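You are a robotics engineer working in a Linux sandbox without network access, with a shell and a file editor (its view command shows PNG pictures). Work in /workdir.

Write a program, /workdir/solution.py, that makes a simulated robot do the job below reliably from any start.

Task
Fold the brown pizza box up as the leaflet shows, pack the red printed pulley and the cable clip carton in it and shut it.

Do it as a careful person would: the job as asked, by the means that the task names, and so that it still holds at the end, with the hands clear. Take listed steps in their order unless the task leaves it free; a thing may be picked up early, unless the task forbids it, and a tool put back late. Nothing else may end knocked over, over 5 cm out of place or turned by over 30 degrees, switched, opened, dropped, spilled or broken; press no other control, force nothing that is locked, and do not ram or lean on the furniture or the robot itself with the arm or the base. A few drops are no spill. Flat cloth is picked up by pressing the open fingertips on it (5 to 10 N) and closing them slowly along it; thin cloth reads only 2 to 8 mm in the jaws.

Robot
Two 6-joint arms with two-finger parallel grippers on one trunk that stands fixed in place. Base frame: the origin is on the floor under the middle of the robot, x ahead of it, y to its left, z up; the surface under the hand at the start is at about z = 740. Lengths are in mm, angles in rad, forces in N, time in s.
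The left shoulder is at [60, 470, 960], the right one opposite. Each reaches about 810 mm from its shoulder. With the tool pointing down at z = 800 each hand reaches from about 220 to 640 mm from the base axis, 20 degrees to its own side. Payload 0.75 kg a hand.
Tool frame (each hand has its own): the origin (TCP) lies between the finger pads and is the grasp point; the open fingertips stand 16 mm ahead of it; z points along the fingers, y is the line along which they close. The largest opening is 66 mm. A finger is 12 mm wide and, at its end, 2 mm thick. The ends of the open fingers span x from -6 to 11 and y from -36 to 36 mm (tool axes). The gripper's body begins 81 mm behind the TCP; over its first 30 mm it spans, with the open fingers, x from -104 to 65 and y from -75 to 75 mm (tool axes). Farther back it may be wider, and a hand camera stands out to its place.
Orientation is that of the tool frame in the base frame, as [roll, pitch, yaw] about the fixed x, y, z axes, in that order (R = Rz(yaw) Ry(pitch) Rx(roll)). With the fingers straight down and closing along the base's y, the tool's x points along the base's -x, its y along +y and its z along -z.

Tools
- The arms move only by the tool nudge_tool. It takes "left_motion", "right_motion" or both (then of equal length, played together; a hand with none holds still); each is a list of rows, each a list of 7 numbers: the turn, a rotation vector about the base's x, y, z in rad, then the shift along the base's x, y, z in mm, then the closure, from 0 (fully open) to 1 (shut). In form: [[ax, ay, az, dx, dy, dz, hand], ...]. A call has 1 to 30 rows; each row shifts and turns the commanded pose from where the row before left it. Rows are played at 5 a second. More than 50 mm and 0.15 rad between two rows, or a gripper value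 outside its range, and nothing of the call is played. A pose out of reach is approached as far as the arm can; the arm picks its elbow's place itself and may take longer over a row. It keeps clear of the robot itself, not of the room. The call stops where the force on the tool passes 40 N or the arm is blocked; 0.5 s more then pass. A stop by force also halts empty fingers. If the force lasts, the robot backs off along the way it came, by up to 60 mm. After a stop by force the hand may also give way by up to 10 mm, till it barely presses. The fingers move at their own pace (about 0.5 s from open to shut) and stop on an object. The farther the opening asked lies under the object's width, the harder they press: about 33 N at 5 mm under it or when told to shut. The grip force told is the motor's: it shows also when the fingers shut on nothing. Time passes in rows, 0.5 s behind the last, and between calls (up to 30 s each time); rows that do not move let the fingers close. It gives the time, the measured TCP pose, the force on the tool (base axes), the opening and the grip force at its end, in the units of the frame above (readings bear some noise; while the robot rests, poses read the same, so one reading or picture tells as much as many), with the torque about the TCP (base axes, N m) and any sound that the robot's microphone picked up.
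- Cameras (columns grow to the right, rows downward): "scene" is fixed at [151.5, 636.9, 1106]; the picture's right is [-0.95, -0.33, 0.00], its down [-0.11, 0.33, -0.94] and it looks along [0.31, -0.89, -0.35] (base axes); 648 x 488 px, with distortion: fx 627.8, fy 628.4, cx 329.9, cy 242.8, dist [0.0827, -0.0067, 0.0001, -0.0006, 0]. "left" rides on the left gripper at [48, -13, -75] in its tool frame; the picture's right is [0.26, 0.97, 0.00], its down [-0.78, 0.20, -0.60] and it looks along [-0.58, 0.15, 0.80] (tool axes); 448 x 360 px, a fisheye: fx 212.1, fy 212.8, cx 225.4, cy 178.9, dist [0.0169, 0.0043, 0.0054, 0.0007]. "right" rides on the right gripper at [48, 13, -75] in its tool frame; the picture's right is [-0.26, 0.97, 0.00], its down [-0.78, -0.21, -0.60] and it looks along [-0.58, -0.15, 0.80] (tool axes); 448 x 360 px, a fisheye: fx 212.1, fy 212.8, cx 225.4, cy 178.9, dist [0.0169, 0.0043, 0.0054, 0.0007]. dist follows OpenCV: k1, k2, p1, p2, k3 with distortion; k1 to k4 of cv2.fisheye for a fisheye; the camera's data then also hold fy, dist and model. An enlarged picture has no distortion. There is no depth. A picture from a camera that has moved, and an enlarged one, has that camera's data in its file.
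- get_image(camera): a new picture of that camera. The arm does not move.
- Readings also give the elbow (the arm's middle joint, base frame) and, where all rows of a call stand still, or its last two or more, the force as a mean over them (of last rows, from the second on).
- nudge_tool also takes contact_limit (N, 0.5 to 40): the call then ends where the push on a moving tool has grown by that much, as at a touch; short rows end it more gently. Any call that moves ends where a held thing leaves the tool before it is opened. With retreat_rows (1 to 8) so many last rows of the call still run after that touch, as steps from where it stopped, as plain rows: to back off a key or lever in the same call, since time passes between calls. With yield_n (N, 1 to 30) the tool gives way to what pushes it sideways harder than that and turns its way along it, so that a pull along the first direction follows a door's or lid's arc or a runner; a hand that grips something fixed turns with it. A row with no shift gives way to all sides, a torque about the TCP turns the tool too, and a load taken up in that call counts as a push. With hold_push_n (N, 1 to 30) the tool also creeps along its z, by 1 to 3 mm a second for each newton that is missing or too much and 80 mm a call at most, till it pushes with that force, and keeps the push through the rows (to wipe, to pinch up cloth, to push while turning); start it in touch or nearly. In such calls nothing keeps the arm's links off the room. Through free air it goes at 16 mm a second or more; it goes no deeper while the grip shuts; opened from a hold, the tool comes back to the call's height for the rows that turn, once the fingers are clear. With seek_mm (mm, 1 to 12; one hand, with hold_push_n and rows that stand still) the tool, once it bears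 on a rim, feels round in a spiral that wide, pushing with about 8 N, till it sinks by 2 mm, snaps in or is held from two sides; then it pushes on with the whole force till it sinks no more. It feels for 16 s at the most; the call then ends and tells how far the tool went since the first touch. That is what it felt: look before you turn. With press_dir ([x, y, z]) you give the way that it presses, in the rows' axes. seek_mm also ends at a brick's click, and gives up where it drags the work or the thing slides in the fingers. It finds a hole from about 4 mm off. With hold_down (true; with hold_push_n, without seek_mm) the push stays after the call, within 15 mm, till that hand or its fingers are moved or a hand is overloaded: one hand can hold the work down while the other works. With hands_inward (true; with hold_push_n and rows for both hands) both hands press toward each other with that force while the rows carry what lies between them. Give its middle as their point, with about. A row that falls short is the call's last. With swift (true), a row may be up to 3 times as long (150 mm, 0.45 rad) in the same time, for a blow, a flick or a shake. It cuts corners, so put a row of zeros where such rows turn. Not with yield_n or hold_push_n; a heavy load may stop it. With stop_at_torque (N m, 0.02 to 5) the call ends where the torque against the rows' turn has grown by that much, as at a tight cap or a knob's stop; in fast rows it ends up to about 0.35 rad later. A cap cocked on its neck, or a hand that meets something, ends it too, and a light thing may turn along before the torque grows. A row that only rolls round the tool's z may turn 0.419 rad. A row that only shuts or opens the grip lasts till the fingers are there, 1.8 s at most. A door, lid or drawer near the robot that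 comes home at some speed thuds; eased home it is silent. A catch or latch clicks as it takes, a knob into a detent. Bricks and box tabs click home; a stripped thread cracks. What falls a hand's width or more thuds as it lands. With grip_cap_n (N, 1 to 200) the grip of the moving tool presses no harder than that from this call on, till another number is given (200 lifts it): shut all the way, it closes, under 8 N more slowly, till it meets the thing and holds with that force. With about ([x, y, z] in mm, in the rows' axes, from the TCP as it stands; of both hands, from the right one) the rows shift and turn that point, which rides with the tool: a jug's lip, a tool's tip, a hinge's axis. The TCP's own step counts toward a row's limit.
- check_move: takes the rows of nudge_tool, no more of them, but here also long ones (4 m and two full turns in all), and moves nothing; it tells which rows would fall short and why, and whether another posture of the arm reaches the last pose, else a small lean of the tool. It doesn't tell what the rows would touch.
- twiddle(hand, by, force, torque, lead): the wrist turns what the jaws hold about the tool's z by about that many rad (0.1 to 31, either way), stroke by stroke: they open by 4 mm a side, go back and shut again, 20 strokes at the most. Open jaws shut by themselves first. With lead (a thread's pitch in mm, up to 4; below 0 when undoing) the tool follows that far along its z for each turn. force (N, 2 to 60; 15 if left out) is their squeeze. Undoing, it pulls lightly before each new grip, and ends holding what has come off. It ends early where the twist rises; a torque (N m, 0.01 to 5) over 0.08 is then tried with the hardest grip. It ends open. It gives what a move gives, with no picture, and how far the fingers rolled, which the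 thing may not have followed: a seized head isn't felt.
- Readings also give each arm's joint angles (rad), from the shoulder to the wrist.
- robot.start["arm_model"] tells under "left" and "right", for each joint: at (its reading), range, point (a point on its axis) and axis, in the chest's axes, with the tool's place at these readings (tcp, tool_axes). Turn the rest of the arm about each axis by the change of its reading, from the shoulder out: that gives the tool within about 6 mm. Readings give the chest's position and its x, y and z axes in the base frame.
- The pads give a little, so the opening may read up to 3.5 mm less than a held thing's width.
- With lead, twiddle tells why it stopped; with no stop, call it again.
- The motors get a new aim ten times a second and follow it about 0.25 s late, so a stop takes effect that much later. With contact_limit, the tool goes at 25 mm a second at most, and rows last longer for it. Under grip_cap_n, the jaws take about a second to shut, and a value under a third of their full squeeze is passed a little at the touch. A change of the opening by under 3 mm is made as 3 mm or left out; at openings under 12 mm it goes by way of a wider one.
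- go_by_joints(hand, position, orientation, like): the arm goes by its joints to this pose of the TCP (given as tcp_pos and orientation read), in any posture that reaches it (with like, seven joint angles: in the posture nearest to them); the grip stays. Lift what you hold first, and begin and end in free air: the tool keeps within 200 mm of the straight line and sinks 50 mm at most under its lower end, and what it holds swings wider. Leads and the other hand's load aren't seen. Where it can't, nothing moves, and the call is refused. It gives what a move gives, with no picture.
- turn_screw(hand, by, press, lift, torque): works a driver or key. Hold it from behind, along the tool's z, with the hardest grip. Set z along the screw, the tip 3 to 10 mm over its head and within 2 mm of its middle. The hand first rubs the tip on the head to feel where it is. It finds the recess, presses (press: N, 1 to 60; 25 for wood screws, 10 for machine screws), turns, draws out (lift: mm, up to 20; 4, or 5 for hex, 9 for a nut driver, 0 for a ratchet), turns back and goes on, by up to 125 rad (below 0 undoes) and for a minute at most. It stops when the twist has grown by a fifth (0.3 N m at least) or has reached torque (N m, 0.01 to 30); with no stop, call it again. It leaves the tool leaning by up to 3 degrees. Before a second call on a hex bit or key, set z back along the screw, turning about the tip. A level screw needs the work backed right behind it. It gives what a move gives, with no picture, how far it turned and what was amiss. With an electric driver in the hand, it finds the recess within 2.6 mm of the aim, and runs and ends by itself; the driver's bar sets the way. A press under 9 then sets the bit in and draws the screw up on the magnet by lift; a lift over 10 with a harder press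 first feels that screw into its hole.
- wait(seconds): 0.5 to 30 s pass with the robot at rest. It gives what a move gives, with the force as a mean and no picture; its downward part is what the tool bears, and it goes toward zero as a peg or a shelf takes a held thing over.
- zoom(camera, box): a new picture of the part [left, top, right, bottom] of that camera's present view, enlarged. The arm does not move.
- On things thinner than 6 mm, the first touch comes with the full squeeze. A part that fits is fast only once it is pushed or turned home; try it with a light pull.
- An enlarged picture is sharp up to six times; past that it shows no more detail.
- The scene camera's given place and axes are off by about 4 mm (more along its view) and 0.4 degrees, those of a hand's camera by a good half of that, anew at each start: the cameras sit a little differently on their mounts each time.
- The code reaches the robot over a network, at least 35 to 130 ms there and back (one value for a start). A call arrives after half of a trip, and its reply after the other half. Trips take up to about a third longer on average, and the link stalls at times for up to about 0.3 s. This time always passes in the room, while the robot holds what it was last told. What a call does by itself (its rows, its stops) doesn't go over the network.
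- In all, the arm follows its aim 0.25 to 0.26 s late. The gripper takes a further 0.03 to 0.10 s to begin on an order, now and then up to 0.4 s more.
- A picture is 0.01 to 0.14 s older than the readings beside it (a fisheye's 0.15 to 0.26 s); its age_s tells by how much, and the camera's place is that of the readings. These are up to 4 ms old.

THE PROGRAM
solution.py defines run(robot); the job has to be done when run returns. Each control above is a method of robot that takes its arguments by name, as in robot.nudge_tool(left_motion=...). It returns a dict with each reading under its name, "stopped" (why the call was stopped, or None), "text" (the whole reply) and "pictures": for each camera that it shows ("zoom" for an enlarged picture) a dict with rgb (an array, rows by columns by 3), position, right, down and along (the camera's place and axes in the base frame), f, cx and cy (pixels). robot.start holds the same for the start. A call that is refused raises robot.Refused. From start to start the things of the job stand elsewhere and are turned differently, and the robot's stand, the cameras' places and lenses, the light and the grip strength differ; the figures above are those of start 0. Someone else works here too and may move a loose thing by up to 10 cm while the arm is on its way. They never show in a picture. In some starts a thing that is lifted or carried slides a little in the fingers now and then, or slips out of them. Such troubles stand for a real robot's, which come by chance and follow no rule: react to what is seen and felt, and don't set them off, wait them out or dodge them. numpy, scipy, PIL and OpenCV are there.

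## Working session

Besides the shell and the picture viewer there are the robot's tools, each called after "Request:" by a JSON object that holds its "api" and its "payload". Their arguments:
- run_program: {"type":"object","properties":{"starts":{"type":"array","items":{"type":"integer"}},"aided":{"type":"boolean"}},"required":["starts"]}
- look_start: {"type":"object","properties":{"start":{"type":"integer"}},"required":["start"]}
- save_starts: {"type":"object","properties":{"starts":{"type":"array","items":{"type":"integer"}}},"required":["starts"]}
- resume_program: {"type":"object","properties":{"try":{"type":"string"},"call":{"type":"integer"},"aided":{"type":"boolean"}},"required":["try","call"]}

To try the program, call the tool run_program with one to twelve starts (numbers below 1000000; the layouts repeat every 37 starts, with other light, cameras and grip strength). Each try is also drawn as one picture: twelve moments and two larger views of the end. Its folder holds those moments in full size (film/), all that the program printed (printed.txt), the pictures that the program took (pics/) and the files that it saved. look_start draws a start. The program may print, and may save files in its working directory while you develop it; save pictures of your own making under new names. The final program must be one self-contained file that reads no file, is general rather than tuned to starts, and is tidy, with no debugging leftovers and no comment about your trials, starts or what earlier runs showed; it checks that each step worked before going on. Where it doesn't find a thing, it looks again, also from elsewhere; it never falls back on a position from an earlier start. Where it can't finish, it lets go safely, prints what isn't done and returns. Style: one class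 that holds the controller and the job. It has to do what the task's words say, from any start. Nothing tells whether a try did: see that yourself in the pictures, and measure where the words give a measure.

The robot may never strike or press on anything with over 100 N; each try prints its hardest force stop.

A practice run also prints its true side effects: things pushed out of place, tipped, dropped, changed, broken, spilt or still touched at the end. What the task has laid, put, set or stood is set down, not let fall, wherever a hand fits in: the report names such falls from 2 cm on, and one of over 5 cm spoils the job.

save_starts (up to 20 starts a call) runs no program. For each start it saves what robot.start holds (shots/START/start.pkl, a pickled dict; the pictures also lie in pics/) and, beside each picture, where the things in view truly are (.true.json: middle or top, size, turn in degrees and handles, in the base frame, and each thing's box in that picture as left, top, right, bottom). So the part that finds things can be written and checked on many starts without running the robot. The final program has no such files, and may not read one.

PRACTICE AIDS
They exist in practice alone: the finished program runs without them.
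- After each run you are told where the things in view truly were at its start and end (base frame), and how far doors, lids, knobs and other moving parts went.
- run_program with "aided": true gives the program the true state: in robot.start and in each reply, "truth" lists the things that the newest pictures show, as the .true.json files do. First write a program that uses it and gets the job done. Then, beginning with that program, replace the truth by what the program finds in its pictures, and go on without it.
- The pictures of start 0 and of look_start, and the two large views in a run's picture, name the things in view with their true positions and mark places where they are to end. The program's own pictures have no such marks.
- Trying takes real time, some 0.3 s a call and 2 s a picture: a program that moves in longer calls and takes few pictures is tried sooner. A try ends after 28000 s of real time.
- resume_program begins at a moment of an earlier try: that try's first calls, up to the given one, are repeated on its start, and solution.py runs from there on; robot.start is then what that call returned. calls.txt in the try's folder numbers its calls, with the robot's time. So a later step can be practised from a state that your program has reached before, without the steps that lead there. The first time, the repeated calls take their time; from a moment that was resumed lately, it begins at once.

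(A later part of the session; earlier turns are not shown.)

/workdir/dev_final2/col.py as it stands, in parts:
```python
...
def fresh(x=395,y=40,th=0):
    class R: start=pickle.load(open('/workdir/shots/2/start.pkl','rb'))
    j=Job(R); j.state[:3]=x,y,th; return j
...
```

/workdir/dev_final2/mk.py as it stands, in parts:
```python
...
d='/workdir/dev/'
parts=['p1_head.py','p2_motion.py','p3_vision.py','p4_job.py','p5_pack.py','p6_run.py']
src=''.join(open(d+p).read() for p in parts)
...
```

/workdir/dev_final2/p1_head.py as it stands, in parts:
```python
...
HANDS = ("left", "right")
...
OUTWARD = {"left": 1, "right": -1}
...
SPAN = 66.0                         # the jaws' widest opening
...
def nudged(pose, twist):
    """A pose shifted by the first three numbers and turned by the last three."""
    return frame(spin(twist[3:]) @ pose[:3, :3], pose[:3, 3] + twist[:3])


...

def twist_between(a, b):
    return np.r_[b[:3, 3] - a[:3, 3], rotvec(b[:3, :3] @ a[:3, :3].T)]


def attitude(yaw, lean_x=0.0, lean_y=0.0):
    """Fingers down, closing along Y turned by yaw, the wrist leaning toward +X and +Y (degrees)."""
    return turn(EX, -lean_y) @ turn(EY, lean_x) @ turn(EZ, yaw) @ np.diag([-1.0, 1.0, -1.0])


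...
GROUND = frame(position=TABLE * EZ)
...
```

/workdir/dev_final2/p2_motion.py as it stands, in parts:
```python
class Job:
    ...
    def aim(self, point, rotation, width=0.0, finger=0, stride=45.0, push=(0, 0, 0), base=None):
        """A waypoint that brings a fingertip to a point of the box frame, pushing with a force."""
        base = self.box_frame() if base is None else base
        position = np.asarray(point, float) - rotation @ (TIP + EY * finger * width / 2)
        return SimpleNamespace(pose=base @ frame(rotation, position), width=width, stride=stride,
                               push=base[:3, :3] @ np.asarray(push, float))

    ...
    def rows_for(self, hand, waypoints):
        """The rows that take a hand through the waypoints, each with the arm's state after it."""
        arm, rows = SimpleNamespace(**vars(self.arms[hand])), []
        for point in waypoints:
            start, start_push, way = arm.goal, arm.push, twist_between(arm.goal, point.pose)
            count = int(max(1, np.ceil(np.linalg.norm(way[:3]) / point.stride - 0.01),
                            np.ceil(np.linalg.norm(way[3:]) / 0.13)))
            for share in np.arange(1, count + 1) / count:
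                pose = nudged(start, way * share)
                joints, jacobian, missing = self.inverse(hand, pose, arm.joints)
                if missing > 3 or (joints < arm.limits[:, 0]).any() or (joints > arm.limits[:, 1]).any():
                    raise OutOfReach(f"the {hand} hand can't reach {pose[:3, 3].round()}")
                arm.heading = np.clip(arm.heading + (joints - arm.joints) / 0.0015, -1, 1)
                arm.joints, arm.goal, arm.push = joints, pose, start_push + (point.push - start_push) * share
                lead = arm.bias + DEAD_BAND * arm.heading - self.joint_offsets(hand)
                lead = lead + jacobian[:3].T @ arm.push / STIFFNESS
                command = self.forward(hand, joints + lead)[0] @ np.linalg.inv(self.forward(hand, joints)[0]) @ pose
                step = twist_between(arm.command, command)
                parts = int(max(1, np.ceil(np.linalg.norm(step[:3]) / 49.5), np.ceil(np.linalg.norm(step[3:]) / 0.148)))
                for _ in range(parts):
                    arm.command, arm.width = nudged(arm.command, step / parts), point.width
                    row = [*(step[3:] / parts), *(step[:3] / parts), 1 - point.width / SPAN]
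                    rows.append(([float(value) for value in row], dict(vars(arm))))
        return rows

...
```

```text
truly, at the start (base frame, mm): brown pizza box middle [382.0, -11.0, 741.0], turned 162.0 degrees; red printed pulley middle [642.0, 89.0, 748.0], turned 102.0 degrees; brown pizza box inside top [381.0, -13.0, 743.0], turned 162.0 degrees; cable clip carton middle [607.0, -72.0, 748.0], turned -155.0 degrees; brown pizza box lid middle [316.0, -218.0, 741.0], turned to 0.0 degrees (shut 90.0, open 0.0); brown pizza box left lid wing middle [406.0, -251.0, 741.0], turned to 0.0 degrees (shut 90.0, open 0.0); brown pizza box back wall middle [348.0, -117.0, 741.0], turned to -0.0 degrees (shut 90.0, open 0.0); brown pizza box left back ear middle [449.0, -149.0, 741.0], turned to 0.0 degrees (shut 90.0, open 0.0); brown pizza box inner wall middle [433.0, 147.0, 741.0], turned to 0.0 degrees (shut 90.0, open 0.0); brown pizza box right front ear middle [315.0, 128.0, 741.0], turned to -0.0 degrees (shut 90.0, open 0.0); brown pizza box wall top middle [424.0, 121.0, 741.0], turned to -0.0 degrees (shut 90.0, open 0.0); brown pizza box front wall middle [416.0, 95.0, 741.0], turned to -0.0 degrees (shut 90.0, open 0.0); brown pizza box right lid wing middle [223.0, -192.0, 741.0], turned to 0.0 degrees (shut 90.0, open 0.0); brown pizza box lid flap middle [285.0, -315.0, 741.0], turned to 0.0 degrees (shut 90.0, open 0.0); brown pizza box right back ear middle [247.0, -84.0, 741.0], turned to 0.0 degrees (shut 90.0, open 0.0); brown pizza box left side middle [483.0, -44.0, 741.0], turned to 0.0 degrees (shut 90.0, open 0.0)
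truly, at the end (base frame, mm): brown pizza box wall top middle [379.0, 152.0, 791.0], turned to 82.4 degrees (shut 90.0, open 0.0); brown pizza box back wall middle [377.0, -19.0, 766.0], turned to 87.7 degrees (shut 90.0, open 0.0); brown pizza box front wall middle [379.0, 155.0, 766.0], turned to 89.5 degrees (shut 90.0, open 0.0); brown pizza box lid flap middle [379.0, 144.0, 771.0], turned to 87.7 degrees (shut 90.0, open 0.0); brown pizza box inner wall middle [379.0, 148.0, 767.0], turned to 96.7 degrees (shut 90.0, open 0.0); brown pizza box lid middle [378.0, 62.0, 791.0], turned to 92.0 degrees (shut 90.0, open 0.0); brown pizza box right lid wing middle [304.0, 66.0, 772.0], turned to 100.6 degrees (shut 90.0, open 0.0); brown pizza box left side middle [460.0, 68.0, 766.0], turned to 89.2 degrees (shut 90.0, open 0.0); brown pizza box right side middle [296.0, 70.0, 766.0], turned to 89.2 degrees (shut 90.0, open 0.0); white carrying handle middle [325.0, -445.0, 790.0], turned 0.0 degrees; red scrap tray middle [505.0, 395.0, 754.0], turned -90.0 degrees; grey handle holder middle [325.0, -445.0, 750.0], turned -90.0 degrees; black thumb nut middle [490.0, 538.0, 804.0], turned -90.0 degrees; teal caddy middle [495.0, -491.0, 757.0], turned -90.0 degrees; big white gear middle [490.0, 600.0, 808.0], turned -90.0 degrees; green bearing cover middle [490.0, 600.0, 791.0], turned -90.0 degrees
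truly, parts that move: brown pizza box lid turns from 90 (shut) to 0 (open) degrees: 0 at the start, -1.2 to 92 on the way, 92 at the end; brown pizza box left lid wing turns from 90 (shut) to 0 (open) degrees: 0 at the start, 0 to 172 on the way, 101.6 at the end; brown pizza box back wall turns from 90 (shut) to 0 (open) degrees: -0 at the start, -0.3 to 90.6 on the way, 87.7 at the end; brown pizza box left back ear turns from 90 (shut) to 0 (open) degrees: 0 at the start, -2.1 to 158.2 on the way, 89.9 at the end; brown pizza box inner wall turns from 90 (shut) to 0 (open) degrees: 0 at the start, 0 to 99.6 on the way, 96.7 at the end; brown pizza box right front ear turns from 90 (shut) to 0 (open) degrees: -0 at the start, -10.7 to 134.3 on the way, 89.6 at the end; brown pizza box wall top turns from 90 (shut) to 0 (open) degrees: -0 at the start, -0 to 96.7 on the way, 82.4 at the end; brown pizza box front wall turns from 90 (shut) to 0 (open) degrees: -0 at the start, -0 to 90.5 on the way, 89.5 at the end
The box is folded, packed and shut.

start 62: the program ran to its end; ended at 691 s after 444 calls; force stops 0; side effects: none; picture: runs/081_start62/film.png
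truly, at the start (base frame, mm): brown pizza box middle [425.0, -7.0, 741.0], turned 174.0 degrees; red printed pulley middle [618.0, 131.0, 748.0], turned 68.0 degrees; brown pizza box inside top [425.0, -9.0, 743.0], turned 174.0 degrees; cable clip carton middle [607.0, -79.0, 748.0], turned -54.0 degrees; clogged drive shaft middle [455.0, 720.0, 779.0], turned -90.0 degrees; orange shaft holder middle [455.0, 720.0, 747.0], turned -90.0 degrees; big white gear middle [440.0, 550.0, 808.0], turned -90.0 degrees; green bearing cover middle [440.0, 550.0, 791.0], turned -90.0 degrees; new drive shaft middle [440.0, 550.0, 790.0], turned -90.0 degrees; brown pizza box right back ear middle [308.0, -106.0, 741.0], turned to 0.0 degrees (shut 90.0, open 0.0); brown pizza box back wall middle [414.0, -118.0, 741.0], turned to -0.0 degrees (shut 90.0, open 0.0); brown pizza box right lid wing middle [307.0, -217.0, 741.0], turned to 0.0 degrees (shut 90.0, open 0.0); brown pizza box lid middle [403.0, -223.0, 741.0], turned to 0.0 degrees (shut 90.0, open 0.0); brown pizza box right side middle [320.0, 4.0, 741.0], turned to 0.0 degrees (shut 90.0, open 0.0); black thumb nut middle [440.0, 488.0, 804.0], turned -90.0 degrees; brown pizza box left back ear middle [519.0, -128.0, 741.0], turned to 0.0 degrees (shut 90.0, open 0.0)
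truly, at the end (base frame, mm): brown pizza box inside top [382.0, 71.0, 743.0], turned 179.0 degrees; brown pizza box wall top middle [383.0, 156.0, 791.0], turned to 81.7 degrees (shut 90.0, open 0.0); brown pizza box back wall middle [381.0, -15.0, 766.0], turned to 87.9 degrees (shut 90.0, open 0.0); brown pizza box front wall middle [383.0, 160.0, 766.0], turned to 89.5 degrees (shut 90.0, open 0.0); brown pizza box inner wall middle [383.0, 152.0, 767.0], turned to 97.4 degrees (shut 90.0, open 0.0); brown pizza box lid flap middle [383.0, 148.0, 769.0], turned to 87.3 degrees (shut 90.0, open 0.0); brown pizza box lid middle [382.0, 66.0, 790.0], turned to 92.5 degrees (shut 90.0, open 0.0); red scrap tray middle [455.0, 345.0, 754.0], turned -90.0 degrees; brown pizza box right lid wing middle [309.0, 70.0, 771.0], turned to 102.2 degrees (shut 90.0, open 0.0); brown pizza box left side middle [464.0, 72.0, 766.0], turned to 89.3 degrees (shut 90.0, open 0.0); brown pizza box right side middle [300.0, 74.0, 766.0], turned to 89.3 degrees (shut 90.0, open 0.0); black thumb nut middle [440.0, 488.0, 804.0], turned -90.0 degrees; white carrying handle middle [275.0, -495.0, 790.0], turned 0.0 degrees; big white gear middle [440.0, 550.0, 808.0], turned -90.0 degrees; grey handle holder middle [275.0, -495.0, 750.0], turned -90.0 degrees; green bearing cover middle [440.0, 550.0, 791.0], turned -90.0 degrees
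truly, parts that move: brown pizza box right back ear turns from 90 (shut) to 0 (open) degrees: 0 at the start, -9.4 to 156.8 on the way, 90 at the end; brown pizza box back wall turns from 90 (shut) to 0 (open) degrees: -0 at the start, -0.2 to 90.6 on the way, 87.9 at the end; brown pizza box right lid wing turns from 90 (shut) to 0 (open) degrees: 0 at the start, 0 to 172 on the way, 102.2 at the end; brown pizza box lid turns from 90 (shut) to 0 (open) degrees: 0 at the start, -0.2 to 92.5 on the way, 92.5 at the end; brown pizza box right side turns from 90 (shut) to 0 (open) degrees: 0 at the start, 0 to 139.1 on the way, 89.3 at the end; brown pizza box left back ear turns from 90 (shut) to 0 (open) degrees: 0 at the start, -1 to 156 on the way, 90.2 at the end; brown pizza box inner wall turns from 90 (shut) to 0 (open) degrees: 0 at the start, 0 to 99.9 on the way, 97.4 at the end; brown pizza box right front ear turns from 90 (shut) to 0 (open) degrees: -0 at the start, -9.5 to 144.7 on the way, 89.6 at the end
The box is folded, packed and shut.

start 63: the program ran to its end; ended at 666 s after 426 calls; force stops 0; side effects: none; picture: runs/081_start63/film.png
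truly, at the start (base frame, mm): brown pizza box middle [357.0, -82.0, 741.0], turned 166.0 degrees; red printed pulley middle [551.0, -169.0, 748.0], turned -85.0 degrees; brown pizza box inside top [357.0, -84.0, 743.0], turned 166.0 degrees; cable clip carton middle [564.0, 86.0, 748.0], turned 130.0 degrees; brown pizza box left lid wing middle [398.0, -319.0, 741.0], turned to 0.0 degrees (shut 90.0, open 0.0); brown pizza box left back ear middle [434.0, -215.0, 741.0], turned to 0.0 degrees (shut 90.0, open 0.0); brown pizza box lid middle [305.0, -293.0, 741.0], turned to 0.0 degrees (shut 90.0, open 0.0); brown pizza box lid flap middle [281.0, -391.0, 741.0], turned to 0.0 degrees (shut 90.0, open 0.0); brown pizza box back wall middle [331.0, -190.0, 741.0], turned to -0.0 degrees (shut 90.0, open 0.0); white carrying handle middle [275.0, -495.0, 790.0], turned 0.0 degrees; brown pizza box inner wall middle [397.0, 80.0, 741.0], turned to 0.0 degrees (shut 90.0, open 0.0); brown pizza box wall top middle [391.0, 53.0, 741.0], turned to -0.0 degrees (shut 90.0, open 0.0); brown pizza box right front ear middle [281.0, 53.0, 741.0], turned to -0.0 degrees (shut 90.0, open 0.0); brown pizza box front wall middle [384.0, 26.0, 741.0], turned to -0.0 degrees (shut 90.0, open 0.0); grey handle holder middle [275.0, -495.0, 750.0], turned -90.0 degrees; brown pizza box left side middle [460.0, -107.0, 741.0], turned to 0.0 degrees (shut 90.0, open 0.0)
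truly, at the end (base frame, mm): brown pizza box middle [385.0, 71.0, 741.0], turned 180.0 degrees; brown pizza box inside top [385.0, 69.0, 743.0], turned 180.0 degrees; brown pizza box wall top middle [385.0, 154.0, 791.0], turned to 82.2 degrees (shut 90.0, open 0.0); brown pizza box back wall middle [384.0, -17.0, 766.0], turned to 87.7 degrees (shut 90.0, open 0.0); brown pizza box right back ear middle [330.0, -13.0, 766.0], turned to 89.4 degrees (shut 90.0, open 0.0); brown pizza box front wall middle [385.0, 157.0, 766.0], turned to 89.5 degrees (shut 90.0, open 0.0); brown pizza box inner wall middle [385.0, 150.0, 767.0], turned to 96.9 degrees (shut 90.0, open 0.0); brown pizza box lid flap middle [385.0, 146.0, 769.0], turned to 87.0 degrees (shut 90.0, open 0.0); brown pizza box lid middle [385.0, 64.0, 790.0], turned to 92.8 degrees (shut 90.0, open 0.0); red scrap tray middle [455.0, 345.0, 754.0], turned -90.0 degrees; brown pizza box left side middle [466.0, 70.0, 766.0], turned to 89.3 degrees (shut 90.0, open 0.0); brown pizza box right lid wing middle [312.0, 67.0, 771.0], turned to 102.2 degrees (shut 90.0, open 0.0); brown pizza box right side middle [303.0, 71.0, 766.0], turned to 89.3 degrees (shut 90.0, open 0.0); black thumb nut middle [440.0, 488.0, 804.0], turned -90.0 degrees; white carrying handle middle [275.0, -495.0, 790.0], turned 0.0 degrees; big white gear middle [440.0, 550.0, 808.0], turned -90.0 degrees
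truly, parts that move: brown pizza box left lid wing turns from 90 (shut) to 0 (open) degrees: 0 at the start, 0 to 171 on the way, 100.9 at the end; brown pizza box left back ear turns from 90 (shut) to 0 (open) degrees: 0 at the start, -1.2 to 156.9 on the way, 89.9 at the end; brown pizza box lid turns from 90 (shut) to 0 (open) degrees: 0 at the start, -0.6 to 92.8 on the way, 92.8 at the end; brown pizza box lid flap turns from 90 (shut) to 0 (open) degrees: 0 at the start, 0 to 124.4 on the way, 87 at the end; brown pizza box back wall turns from 90 (shut) to 0 (open) degrees: -0 at the start, -0.4 to 90.7 on the way, 87.7 at the end; brown pizza box inner wall turns from 90 (shut) to 0 (open) degrees: 0 at the start, 0 to 100.5 on the way, 96.9 at the end; brown pizza box wall top turns from 90 (shut) to 0 (open) degrees: -0 at the start, -0 to 96.6 on the way, 82.2 at the end; brown pizza box right front ear turns from 90 (shut) to 0 (open) degrees: -0 at the start, -8.8 to 141.9 on the way, 89.6 at the end
The box is folded, packed and shut.

start 64: the program ran to its end; ended at 661 s after 424 calls; force stops 0; side effects: none; picture: runs/081_start64/film.png
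truly, at the start (base frame, mm): brown pizza box middle [388.0, -40.0, 741.0], turned -166.0 degrees; red printed pulley middle [604.0, 108.0, 748.0], turned -153.0 degrees; brown pizza box inside top [388.0, -41.0, 743.0], turned -166.0 degrees; cable clip carton middle [611.0, -105.0, 748.0], turned -128.0 degrees; brown pizza box inner wall middle [347.0, 122.0, 741.0], turned to 0.0 degrees (shut 90.0, open 0.0); brown pizza box wall top middle [354.0, 95.0, 741.0], turned to -0.0 degrees (shut 90.0, open 0.0); brown pizza box front wall middle [361.0, 68.0, 741.0], turned to -0.0 degrees (shut 90.0, open 0.0); brown pizza box left front ear middle [463.0, 95.0, 741.0], turned to -0.0 degrees (shut 90.0, open 0.0); brown pizza box right lid wing middle [349.0, -277.0, 741.0], turned to 0.0 degrees (shut 90.0, open 0.0); brown pizza box right back ear middle [312.0, -173.0, 741.0], turned to 0.0 degrees (shut 90.0, open 0.0); brown pizza box back wall middle [415.0, -147.0, 741.0], turned to -0.0 degrees (shut 90.0, open 0.0); brown pizza box lid middle [441.0, -250.0, 741.0], turned to 0.0 degrees (shut 90.0, open 0.0); red scrap tray middle [505.0, 295.0, 754.0], turned -90.0 degrees; brown pizza box right front ear middle [258.0, 44.0, 741.0], turned to -0.0 degrees (shut 90.0, open 0.0); brown pizza box right side middle [285.0, -65.0, 741.0], turned to 0.0 degrees (shut 90.0, open 0.0); brown pizza box lid flap middle [466.0, -349.0, 741.0], turned to 0.0 degrees (shut 90.0, open 0.0)
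truly, at the end (base frame, mm): brown pizza box inside top [373.0, 73.0, 743.0], turned 179.0 degrees; brown pizza box wall top middle [374.0, 158.0, 791.0], turned to 82.5 degrees (shut 90.0, open 0.0); brown pizza box back wall middle [372.0, -13.0, 766.0], turned to 87.8 degrees (shut 90.0, open 0.0); brown pizza box front wall middle [374.0, 161.0, 766.0], turned to 89.5 degrees (shut 90.0, open 0.0); brown pizza box inner wall middle [374.0, 154.0, 767.0], turned to 96.6 degrees (shut 90.0, open 0.0); brown pizza box lid flap middle [374.0, 150.0, 768.0], turned to 86.6 degrees (shut 90.0, open 0.0); brown pizza box lid middle [373.0, 67.0, 789.0], turned to 93.2 degrees (shut 90.0, open 0.0); red scrap tray middle [505.0, 295.0, 754.0], turned -90.0 degrees; brown pizza box left side middle [455.0, 73.0, 766.0], turned to 89.4 degrees (shut 90.0, open 0.0); brown pizza box right lid wing middle [300.0, 71.0, 770.0], turned to 102.2 degrees (shut 90.0, open 0.0); brown pizza box right side middle [292.0, 75.0, 766.0], turned to 89.4 degrees (shut 90.0, open 0.0); black thumb nut middle [490.0, 438.0, 804.0], turned -90.0 degrees; big white gear middle [490.0, 500.0, 808.0], turned -90.0 degrees; green bearing cover middle [490.0, 500.0, 791.0], turned -90.0 degrees; white carrying handle middle [325.0, -545.0, 790.0], turned 0.0 degrees; grey handle holder middle [325.0, -545.0, 750.0], turned -90.0 degrees
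truly, parts that move: brown pizza box inner wall turns from 90 (shut) to 0 (open) degrees: 0 at the start, 0 to 100.3 on the way, 96.6 at the end; brown pizza box wall top turns from 90 (shut) to 0 (open) degrees: -0 at the start, -0.1 to 97.2 on the way, 82.5 at the end; brown pizza box front wall turns from 90 (shut) to 0 (open) degrees: -0 at the start, -2.1 to 90.5 on the way, 89.5 at the end; brown pizza box left front ear turns from 90 (shut) to 0 (open) degrees: -0 at the start, -1.4 to 139.8 on the way, 89.6 at the end; brown pizza box right lid wing turns from 90 (shut) to 0 (open) degrees: 0 at the start, -0.1 to 172 on the way, 102.2 at the end; brown pizza box right back ear turns from 90 (shut) to 0 (open) degrees: 0 at the start, -12.1 to 160.1 on the way, 89.9 at the end; brown pizza box back wall turns from 90 (shut) to 0 (open) degrees: -0 at the start, -0.6 to 90.7 on the way, 87.8 at the end; brown pizza box lid turns from 90 (shut) to 0 (open) degrees: 0 at the start, -1.1 to 93.2 on the way, 93.2 at the end
The box is folded, packed and shut.
```

```bash
cd /workdir; tail -75 runs/081_start140/calls.txt | cut -c1-170 | head -60; cat dev/pm.py; ls runs/081_start140/pics | tail -30
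```

```text
386 644.4 s wait
387 644.6 s get_image
388 647.9 s nudge_tool
389 649.0 s wait
390 649.2 s get_image
391 652.0 s nudge_tool
392 653.1 s wait
393 653.2 s get_image
394 654.6 s nudge_tool
395 655.6 s nudge_tool
396 656.5 s nudge_tool
397 658.1 s nudge_tool
398 662.5 s nudge_tool
399 664.8 s nudge_tool
400 666.0 s wait
401 666.1 s get_image
402 667.6 s nudge_tool
403 668.8 s wait
404 668.9 s get_image
405 670.0 s nudge_tool
406 671.7 s nudge_tool
407 673.6 s nudge_tool
408 676.9 s nudge_tool
409 678.3 s nudge_tool
410 680.0 s nudge_tool
411 683.5 s nudge_tool
412 684.7 s wait
413 684.8 s get_image
414 688.1 s nudge_tool
415 689.0 s nudge_tool
416 690.1 s wait
417 690.3 s get_image
418 691.1 s nudge_tool
419 692.5 s wait
420 692.6 s get_image
421 695.4 s nudge_tool
422 696.5 s wait
423 696.7 s get_image
424 698.4 s nudge_tool
425 699.5 s nudge_tool
426 701.0 s nudge_tool
427 703.6 s nudge_tool
428 707.5 s nudge_tool
429 708.6 s wait
430 708.8 s get_image
431 710.2 s nudge_tool
432 711.3 s wait
433 711.5 s get_image
434 712.7 s nudge_tool
435 714.5 s nudge_tool
436 716.4 s nudge_tool
437 720.3 s nudge_tool
438 722.0 s nudge_tool
439 723.6 s nudge_tool
440 727.2 s nudge_tool
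441 728.3 s wait
442 728.5 s get_image
443 729.7 s nudge_tool
444 731.0 s nudge_tool
445 732.2 s nudge_tool
#!/usr/bin/env python3
# pm.py RUN_startN n n ... -> /tmp/m.png from the run's pics folder
import sys,glob,cv2,numpy as np
ims=[]
for spec in ' '.join(sys.argv[1:]).split(','):
    a=spec.split()
    for n in a[1:]:
        for f in sorted(glob.glob('/workdir/runs/%s/pics/%03d_*.png'%(a[0],int(n)))):
            im=cv2.resize(cv2.imread(f),(448,360)); cv2.putText(im,a[0][-2:]+' '+f.split('/')[-1][:-4],(5,18),0,0.6,(0,255,255),2); ims.append(im)
while len(ims)%3: ims.append(ims[0]*0)
cv2.imwrite('/tmp/m.png',np.vstack([np.hstack(ims[i:i+3]) for i in range(0,len(ims),3)]))
423_right.json
423_right.png
426_left.json
426_left.png
433_left.json
433_left.png
436_left.json
436_left.png
439_right.json
439_right.png
442_left.json
442_left.png
451_left.json
451_left.png
454_left.json
454_left.png
463_left.json
463_left.png
467_left.json
467_left.png
470_right.json
470_right.png
474_left.json
474_left.png
481_left.json
481_left.png
484_left.json
484_left.png
493_left.json
493_left.png
```

View /workdir/runs/081_start140/film.png

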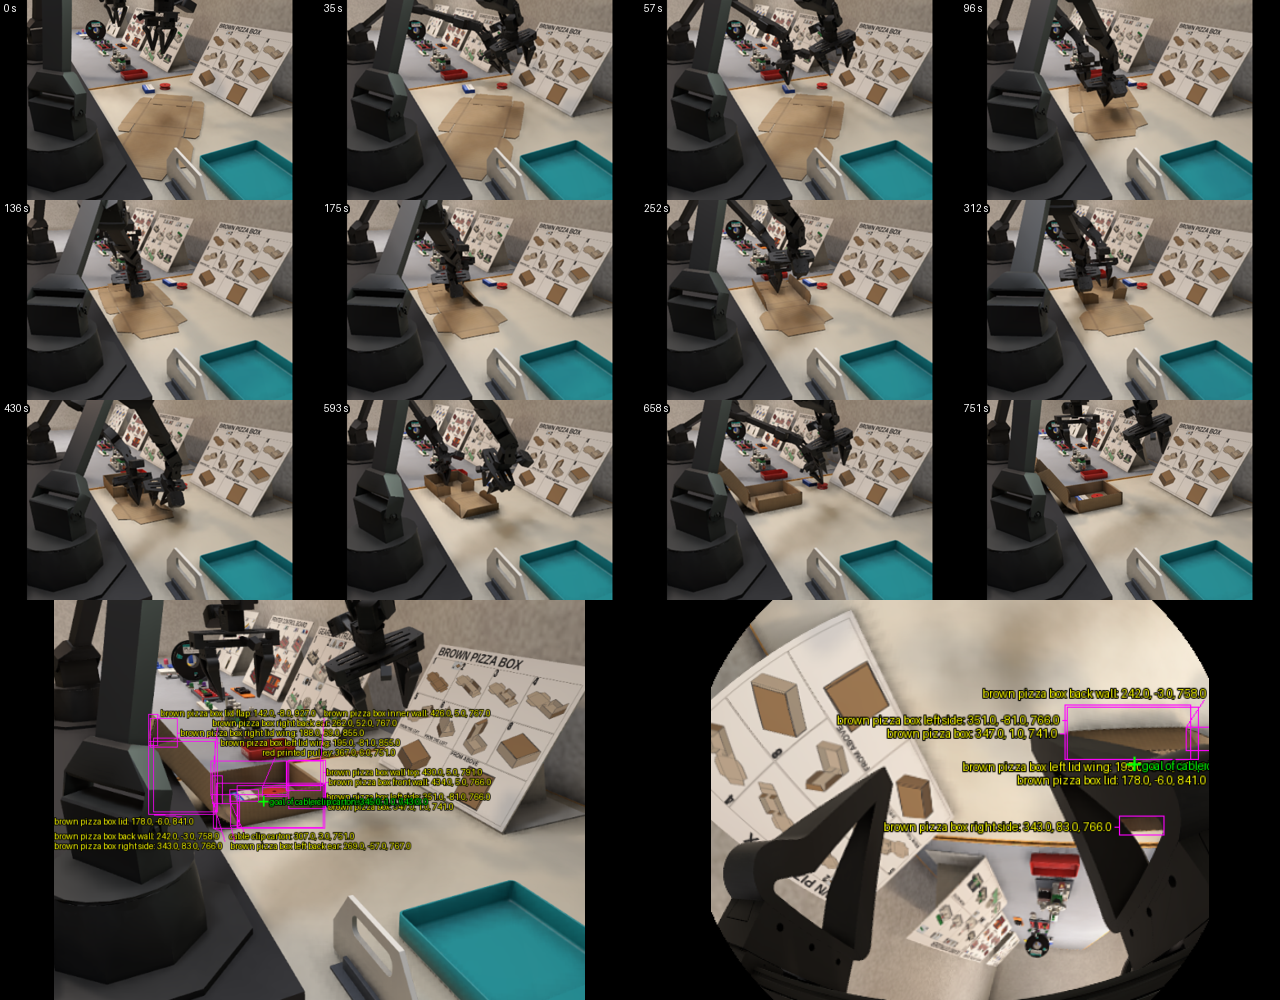

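```bash
cd /workdir/dev; grep -n "def twist_between" -B1 -A12 p1_head.py; cat > t35.py <<'E'
from col import *
import copy
base=fresh()
def attempt(hand,wps):
    j=base; arm=j.arms[hand]; keep=dict(vars(arm))
    try:
        rows=j.rows_for(hand,wps); q=np.array([r[1]['joints'] for r in rows]); return np.minimum(q-arm.limits[:,0],arm.limits[:,1]-q).min()
    except OutOfReach as e: return -1
for hand in HANDS:
    side=OUTWARD[hand]; A=lambda p,r: base.aim(p,r,SPAN,base=GROUND)
    parks=[A((510,side*190,160),attitude(-90*side,-20,10*side)),A((450,side*230,260),attitude(-90*side))]
    for tag,places,rng in (('slot',[(300,0,110),(310,-10*side,110),(310,-10*side,200)],(-100,-96,-93,-90,-87,0,87,90,93,96,100)),('item',[(500,side*150,77),(450,side*60,77),(560,side*250,77)],(-90,-89,-87,-84,0,84,87,89,90))):
        bad=[];low=9
        for p in places:
            for yaw in rng:
                for park in parks:
                    m=attempt(hand,[parks[0],A(p,attitude(np.clip(yaw,-10,10))),A(p,attitude(yaw)),park] if tag=='slot' else [parks[0],A(p,attitude(yaw)),park])
                    if m<0: bad.append((p,yaw))
                    else: low=min(low,m)
        print(hand,tag,round(low,2),len(bad),bad[:6])
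E
echo before; python3 t35.py | cut -c1-220
python3 - <<'E'
s=open('p1_head.py').read()
i=s.index("def twist_between"); k=s.index("\n\n\n",i)+3
s=s[:k]+'''def wrist_way(start, end):
    """The twist between two poses of a tool, the long way round if the short one leads through the wrist's stop."""
    way = twist_between(start, end)
    angle = np.linalg.norm(way[3:])
    if angle > 2 and nudged(start, way / 2)[1, 1] < 0:
        way[3:] *= 1 - 2 * np.pi / angle
    return way


'''+s[k:]
open('p1_head.py','w').write(s)
s=open('p2_motion.py').read()
old="arm.goal, arm.push, twist_between(arm.goal, point.pose)"
assert old in s
open('p2_motion.py','w').write(s.replace(old,"arm.goal, arm.push, wrist_way(arm.goal, point.pose)"))
E
echo after; python3 t35.py | cut -c1-220; python3 dry.py | cut -c1-160
```

```text
135-
136:def twist_between(a, b):
137-    return np.r_[b[:3, 3] - a[:3, 3], rotvec(b[:3, :3] @ a[:3, :3].T)]
138-
139-
140-def attitude(yaw, lean_x=0.0, lean_y=0.0):
141-    """Fingers down, closing along Y turned by yaw, the wrist leaning toward +X and +Y (degrees)."""
142-    return turn(EX, -lean_y) @ turn(EY, lean_x) @ turn(EZ, yaw) @ np.diag([-1.0, 1.0, -1.0])
143-
144-
145-def project(lens, points):
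146-    """Pixels of points given in the axes of a fisheye camera."""
147-    radius = np.hypot(points[..., 0], points[..., 1]) + 1e-9
148-    angle = np.arctan2(radius, points[..., 2])
before
left slot 0.39 21 [((300, 0, 110), 90), ((300, 0, 110), 93), ((300, 0, 110), 93), ((300, 0, 110), 96), ((300, 0, 110), 96), ((300, 0, 110), 100)]
left item 0.3 3 [((500, 150, 77), 90), ((450, 60, 77), 90), ((560, 250, 77), 90)]
right slot 0.39 18 [((300, 0, 110), -100), ((300, 0, 110), -100), ((300, 0, 110), -96), ((300, 0, 110), -96), ((300, 0, 110), -93), ((300, 0, 110), -93)]
right item 0.3 0 []
after
left slot 0.21 0 []
left item 0.3 0 []
right slot 0.21 0 []
right item 0.3 0 []
(408, -165, -37) calls 354 time 561 06c25d77
(454, 0, 0) calls 361 time 566 f65c7482
(454, 100, 0) calls 338 time 545 46c2a609
(400, -190, -20) calls 354 time 559 1360193d
(387, 10, 13) calls 334 time 531 40e20b3c
(439, 204, -7) calls 334 time 535 88a7d448
(337, -21, -7) calls 334 time 528 8c370ea8
(424, -28, 40) calls 334 time 535 b1da8bdf
(387, 10, 13) calls 334 time 534 cb8bb5f4
(387, 10, 13) calls 327 time 518 e615ad82
```

```bash
cd /workdir; tail -20 runs/081_start140/calls.txt | tr '\n' ';'; echo; cd dev; cat p1_head.py p2_motion.py p3_vision.py p4_job.py p5_pack.py p6_run.py > ../solution.py; cd ..; cp solution.py final_082.py; rm -rf dev_final2; cp -r dev dev_final2; awk 'length>120{print FILENAME": "FNR}' solution.py; python3 -c "import ast;ast.parse(open('solution.py').read())"
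for s in 32 33 34 35 36 57 59 61 62 63 64; do python3 - $s <<'E'
import sys,glob,re
s=sys.argv[1]; fs=sorted(glob.glob(f'/workdir/runs/081_start{s}/pics/*.png'))
print(s,len(fs),[f.split('/')[-1][:-4] for f in fs[-7:]])
E
done
```

```text
441 728.3 s wait;442 728.5 s get_image;443 729.7 s nudge_tool;444 731.0 s nudge_tool;445 732.2 s nudge_tool;446 733.5 s nudge_tool;447 734.9 s nudge_tool;448 736.1 s nudge_tool;449 737.2 s nudge_tool;450 738.4 s nudge_tool;451 739.7 s nudge_tool;452 740.8 s nudge_tool;453 742.0 s nudge_tool;454 743.3 s nudge_tool;455 744.3 s nudge_tool;456 745.6 s nudge_tool;457 746.9 s nudge_tool;458 747.9 s nudge_tool;459 749.2 s nudge_tool;460 750.5 s nudge_tool;
32 63 ['435_right', '439_left', '446_left', '449_left', '459_left', '480_left', '481_right']
33 63 ['429_left', '433_left', '440_left', '443_left', '453_left', '475_left', '476_right']
34 59 ['414_right', '418_left', '425_left', '428_left', '438_left', '460_left', '461_right']
35 62 ['426_right', '430_left', '438_left', '441_left', '450_left', '472_left', '473_right']
36 61 ['423_right', '427_left', '434_left', '437_left', '447_left', '469_left', '470_right']
57 60 ['419_right', '423_left', '430_left', '433_left', '444_left', '466_left', '467_right']
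59 61 ['425_right', '429_left', '436_left', '439_left', '450_left', '472_left', '473_right']
61 61 ['428_right', '432_left', '439_left', '442_left', '452_left', '474_left', '475_right']
62 64 ['445_right', '450_left', '457_left', '460_left', '469_left', '491_left', '492_right']
63 60 ['426_left', '431_left', '438_left', '441_left', '450_left', '472_left', '473_right']
64 61 ['424_right', '429_left', '436_left', '439_left', '448_left', '470_left', '471_right']
```

```bash
cd /workdir; dev/pm.py "081_start32 446, 081_start33 440, 081_start34 425, 081_start35 438, 081_start36 434, 081_start57 430, 081_start59 436, 081_start61 439, 081_start62 457, 081_start63 438, 081_start64 436"
```

```text
bash: dev/pm.py: Permission denied
```

View /tmp/m.png

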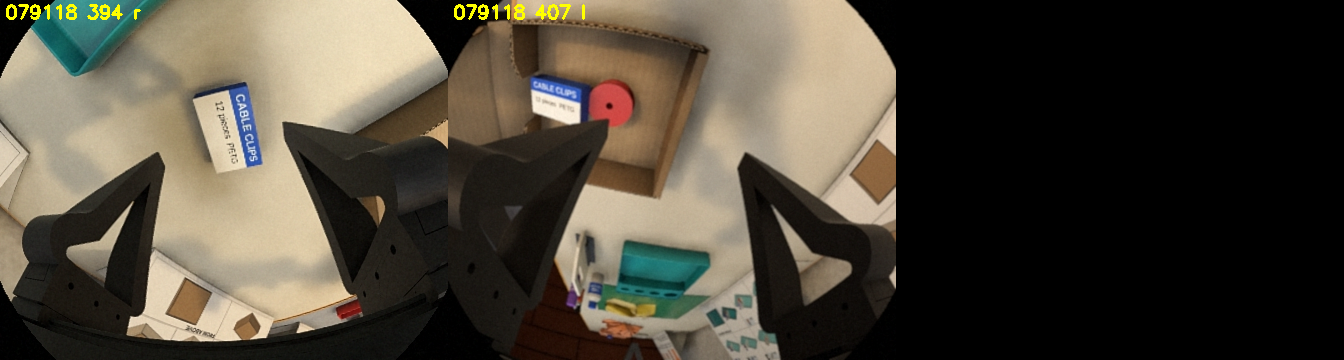

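Request:
{"api": "run_program", "payload": {"starts": [177,65,67,68,83,84,85,86,87,88,111,112]}}

```text
start 177: the program ran to its end; ended at 866 s after 561 calls; force stops 1, the hardest at 40 N; side effects: none; picture: runs/082_start177/film.png
truly, at the start (base frame, mm): brown pizza box middle [408.0, -165.0, 741.0], turned 143.0 degrees; red printed pulley middle [526.0, 84.0, 748.0], turned -151.0 degrees; brown pizza box inside top [407.0, -167.0, 743.0], turned 143.0 degrees; cable clip carton middle [448.0, 89.0, 748.0], turned 80.0 degrees; brown pizza box left back ear middle [426.0, -317.0, 741.0], turned to 0.0 degrees (shut 90.0, open 0.0); brown pizza box left side middle [493.0, -229.0, 741.0], turned to 0.0 degrees (shut 90.0, open 0.0); brown pizza box back wall middle [341.0, -254.0, 741.0], turned to -0.0 degrees (shut 90.0, open 0.0); brown pizza box left lid wing middle [352.0, -399.0, 741.0], turned to 0.0 degrees (shut 90.0, open 0.0); brown pizza box lid middle [277.0, -339.0, 741.0], turned to 0.0 degrees (shut 90.0, open 0.0); brown pizza box right back ear middle [257.0, -190.0, 741.0], turned to 0.0 degrees (shut 90.0, open 0.0); brown pizza box left front ear middle [560.0, -139.0, 741.0], turned to -0.0 degrees (shut 90.0, open 0.0); brown pizza box right side middle [323.0, -102.0, 741.0], turned to 0.0 degrees (shut 90.0, open 0.0); brown pizza box front wall middle [475.0, -76.0, 741.0], turned to -0.0 degrees (shut 90.0, open 0.0); brown pizza box wall top middle [491.0, -54.0, 741.0], turned to -0.0 degrees (shut 90.0, open 0.0); brown pizza box right front ear middle [391.0, -12.0, 741.0], turned to -0.0 degrees (shut 90.0, open 0.0); brown pizza box right lid wing middle [199.0, -284.0, 741.0], turned to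 0.0 degrees (shut 90.0, open 0.0)
truly, at the end (base frame, mm): brown pizza box middle [383.0, 71.0, 741.0], turned -179.0 degrees; brown pizza box inside top [383.0, 69.0, 743.0], turned -179.0 degrees; brown pizza box wall top middle [382.0, 154.0, 791.0], turned to 83.2 degrees (shut 90.0, open 0.0); brown pizza box back wall middle [384.0, -17.0, 766.0], turned to 87.5 degrees (shut 90.0, open 0.0); brown pizza box front wall middle [382.0, 157.0, 766.0], turned to 89.4 degrees (shut 90.0, open 0.0); brown pizza box lid flap middle [382.0, 146.0, 771.0], turned to 87.3 degrees (shut 90.0, open 0.0); brown pizza box inner wall middle [382.0, 150.0, 767.0], turned to 96.0 degrees (shut 90.0, open 0.0); red scrap tray middle [455.0, 295.0, 754.0], turned -90.0 degrees; brown pizza box lid middle [383.0, 64.0, 791.0], turned to 92.4 degrees (shut 90.0, open 0.0); black thumb nut middle [440.0, 438.0, 804.0], turned -90.0 degrees; brown pizza box right lid wing middle [310.0, 66.0, 772.0], turned to 102.1 degrees (shut 90.0, open 0.0); brown pizza box left side middle [465.0, 72.0, 766.0], turned to 89.2 degrees (shut 90.0, open 0.0); brown pizza box right side middle [301.0, 70.0, 766.0], turned to 89.2 degrees (shut 90.0, open 0.0); big white gear middle [440.0, 500.0, 808.0], turned -90.0 degrees; green bearing cover middle [440.0, 500.0, 791.0], turned -90.0 degrees; leaflet middle [762.0, -98.0, 873.0], turned -90.0 degrees
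truly, parts that move: brown pizza box left back ear turns from 90 (shut) to 0 (open) degrees: 0 at the start, -3.2 to 161.8 on the way, 89.6 at the end; brown pizza box left side turns from 90 (shut) to 0 (open) degrees: 0 at the start, 0 to 136.1 on the way, 89.2 at the end; brown pizza box back wall turns from 90 (shut) to 0 (open) degrees: -0 at the start, -0.2 to 90.7 on the way, 87.5 at the end; brown pizza box left lid wing turns from 90 (shut) to 0 (open) degrees: 0 at the start, 0 to 167.7 on the way, 99.2 at the end; brown pizza box lid turns from 90 (shut) to 0 (open) degrees: 0 at the start, -0.1 to 92.4 on the way, 92.4 at the end; brown pizza box right back ear turns from 90 (shut) to 0 (open) degrees: 0 at the start, -9.7 to 158.4 on the way, 89.4 at the end; brown pizza box left front ear turns from 90 (shut) to 0 (open) degrees: -0 at the start, -3.3 to 136.8 on the way, 89.6 at the end; brown pizza box right side turns from 90 (shut) to 0 (open) degrees: 0 at the start, 0 to 139.2 on the way, 89.2 at the end
Trouble in trying to fold the far wall up: the box does not look as expected
Trouble in trying to fold the near wall up: stopped in row 2 (right hand): the force on the tool passed its limit at 40 N (the readings are from after the stop); the commanded pose is now the measured one
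Trouble in trying to fold the near wall up: the near wall does not stand
The box is folded, packed and shut.

start 65: the program ran to its end; ended at 703 s after 443 calls; force stops 1, the hardest at 40 N; side effects: none; picture: runs/082_start65/film.png
truly, at the start (base frame, mm): brown pizza box middle [377.0, 109.0, 741.0], turned 173.0 degrees; red printed pulley middle [559.0, -126.0, 748.0], turned 8.0 degrees; brown pizza box inside top [377.0, 107.0, 743.0], turned 173.0 degrees; cable clip carton middle [563.0, 125.0, 748.0], turned 101.0 degrees; brown pizza box inner wall middle [398.0, 275.0, 741.0], turned to 0.0 degrees (shut 90.0, open 0.0); brown pizza box wall top middle [394.0, 247.0, 741.0], turned to -0.0 degrees (shut 90.0, open 0.0); brown pizza box front wall middle [391.0, 220.0, 741.0], turned to -0.0 degrees (shut 90.0, open 0.0); brown pizza box lid middle [350.0, -106.0, 741.0], turned to 0.0 degrees (shut 90.0, open 0.0); brown pizza box right front ear middle [286.0, 234.0, 741.0], turned to -0.0 degrees (shut 90.0, open 0.0); red scrap tray middle [455.0, 345.0, 754.0], turned -90.0 degrees; brown pizza box back wall middle [363.0, -1.0, 741.0], turned to -0.0 degrees (shut 90.0, open 0.0); brown pizza box right lid wing middle [254.0, -98.0, 741.0], turned to 0.0 degrees (shut 90.0, open 0.0); brown pizza box left lid wing middle [445.0, -122.0, 741.0], turned to 0.0 degrees (shut 90.0, open 0.0); brown pizza box left front ear middle [496.0, 208.0, 741.0], turned to -0.0 degrees (shut 90.0, open 0.0); brown pizza box right back ear middle [258.0, 12.0, 741.0], turned to 0.0 degrees (shut 90.0, open 0.0); black thumb nut middle [440.0, 488.0, 804.0], turned -90.0 degrees
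truly, at the end (base frame, mm): brown pizza box wall top middle [375.0, 157.0, 791.0], turned to 81.5 degrees (shut 90.0, open 0.0); brown pizza box back wall middle [376.0, -14.0, 766.0], turned to 87.8 degrees (shut 90.0, open 0.0); brown pizza box front wall middle [375.0, 160.0, 766.0], turned to 89.5 degrees (shut 90.0, open 0.0); brown pizza box lid flap middle [375.0, 149.0, 771.0], turned to 87.8 degrees (shut 90.0, open 0.0); brown pizza box inner wall middle [375.0, 153.0, 767.0], turned to 97.5 degrees (shut 90.0, open 0.0); brown pizza box lid middle [376.0, 67.0, 791.0], turned to 91.9 degrees (shut 90.0, open 0.0); red scrap tray middle [455.0, 345.0, 754.0], turned -90.0 degrees; brown pizza box left side middle [458.0, 74.0, 766.0], turned to 89.2 degrees (shut 90.0, open 0.0); brown pizza box right lid wing middle [303.0, 70.0, 772.0], turned to 102.2 degrees (shut 90.0, open 0.0); brown pizza box right side middle [294.0, 73.0, 766.0], turned to 89.2 degrees (shut 90.0, open 0.0); black thumb nut middle [440.0, 488.0, 804.0], turned -90.0 degrees; big white gear middle [440.0, 550.0, 808.0], turned -90.0 degrees; white carrying handle middle [275.0, -495.0, 790.0], turned 0.0 degrees; green bearing cover middle [440.0, 550.0, 791.0], turned -90.0 degrees; new drive shaft middle [440.0, 550.0, 790.0], turned -90.0 degrees; grey handle holder middle [275.0, -495.0, 750.0], turned -90.0 degrees
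truly, parts that move: brown pizza box inner wall turns from 90 (shut) to 0 (open) degrees: 0 at the start, 0 to 100.1 on the way, 97.5 at the end; brown pizza box wall top turns from 90 (shut) to 0 (open) degrees: -0 at the start, -0 to 96.9 on the way, 81.5 at the end; brown pizza box front wall turns from 90 (shut) to 0 (open) degrees: -0 at the start, -0.1 to 90.5 on the way, 89.5 at the end; brown pizza box lid turns from 90 (shut) to 0 (open) degrees: 0 at the start, -0.1 to 91.9 on the way, 91.9 at the end; brown pizza box right front ear turns from 90 (shut) to 0 (open) degrees: -0 at the start, -4.5 to 133.6 on the way, 89.6 at the end; brown pizza box back wall turns from 90 (shut) to 0 (open) degrees: -0 at the start, -0.1 to 90.6 on the way, 87.8 at the end; brown pizza box right lid wing turns from 90 (shut) to 0 (open) degrees: 0 at the start, 0 to 172 on the way, 102.2 at the end; brown pizza box left lid wing turns from 90 (shut) to 0 (open) degrees: 0 at the start, 0 to 168.1 on the way, 99.5 at the end
Trouble in trying to fold the near wall up: stopped in row 4 (right hand): the force on the tool passed its limit at 40 N (the readings are from after the stop); the commanded pose is now the measured one
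The box is folded, packed and shut.

start 67: the program ran to its end; ended at 662 s after 414 calls; force stops 0; side effects: none; picture: runs/082_start67/film.png
truly, at the start (base frame, mm): brown pizza box middle [384.0, 2.0, 741.0], turned -180.0 degrees; red printed pulley middle [592.0, 82.0, 748.0], turned -75.0 degrees; brown pizza box inside top [384.0, 0.0, 743.0], turned -180.0 degrees; cable clip carton middle [578.0, -63.0, 748.0], turned -171.0 degrees; brown pizza box inner wall middle [384.0, 168.0, 741.0], turned to 0.0 degrees (shut 90.0, open 0.0); brown pizza box right front ear middle [278.0, 114.0, 741.0], turned to -0.0 degrees (shut 90.0, open 0.0); brown pizza box wall top middle [384.0, 141.0, 741.0], turned to -0.0 degrees (shut 90.0, open 0.0); brown pizza box right back ear middle [278.0, -109.0, 741.0], turned to 0.0 degrees (shut 90.0, open 0.0); brown pizza box front wall middle [384.0, 113.0, 741.0], turned to -0.0 degrees (shut 90.0, open 0.0); brown pizza box right lid wing middle [288.0, -219.0, 741.0], turned to 0.0 degrees (shut 90.0, open 0.0); brown pizza box right side middle [278.0, 2.0, 741.0], turned to 0.0 degrees (shut 90.0, open 0.0); brown pizza box back wall middle [384.0, -110.0, 741.0], turned to -0.0 degrees (shut 90.0, open 0.0); brown pizza box lid middle [384.0, -216.0, 741.0], turned to 0.0 degrees (shut 90.0, open 0.0); brown pizza box left front ear middle [490.0, 114.0, 741.0], turned to -0.0 degrees (shut 90.0, open 0.0); red scrap tray middle [455.0, 345.0, 754.0], turned -90.0 degrees; brown pizza box left back ear middle [490.0, -109.0, 741.0], turned to 0.0 degrees (shut 90.0, open 0.0)
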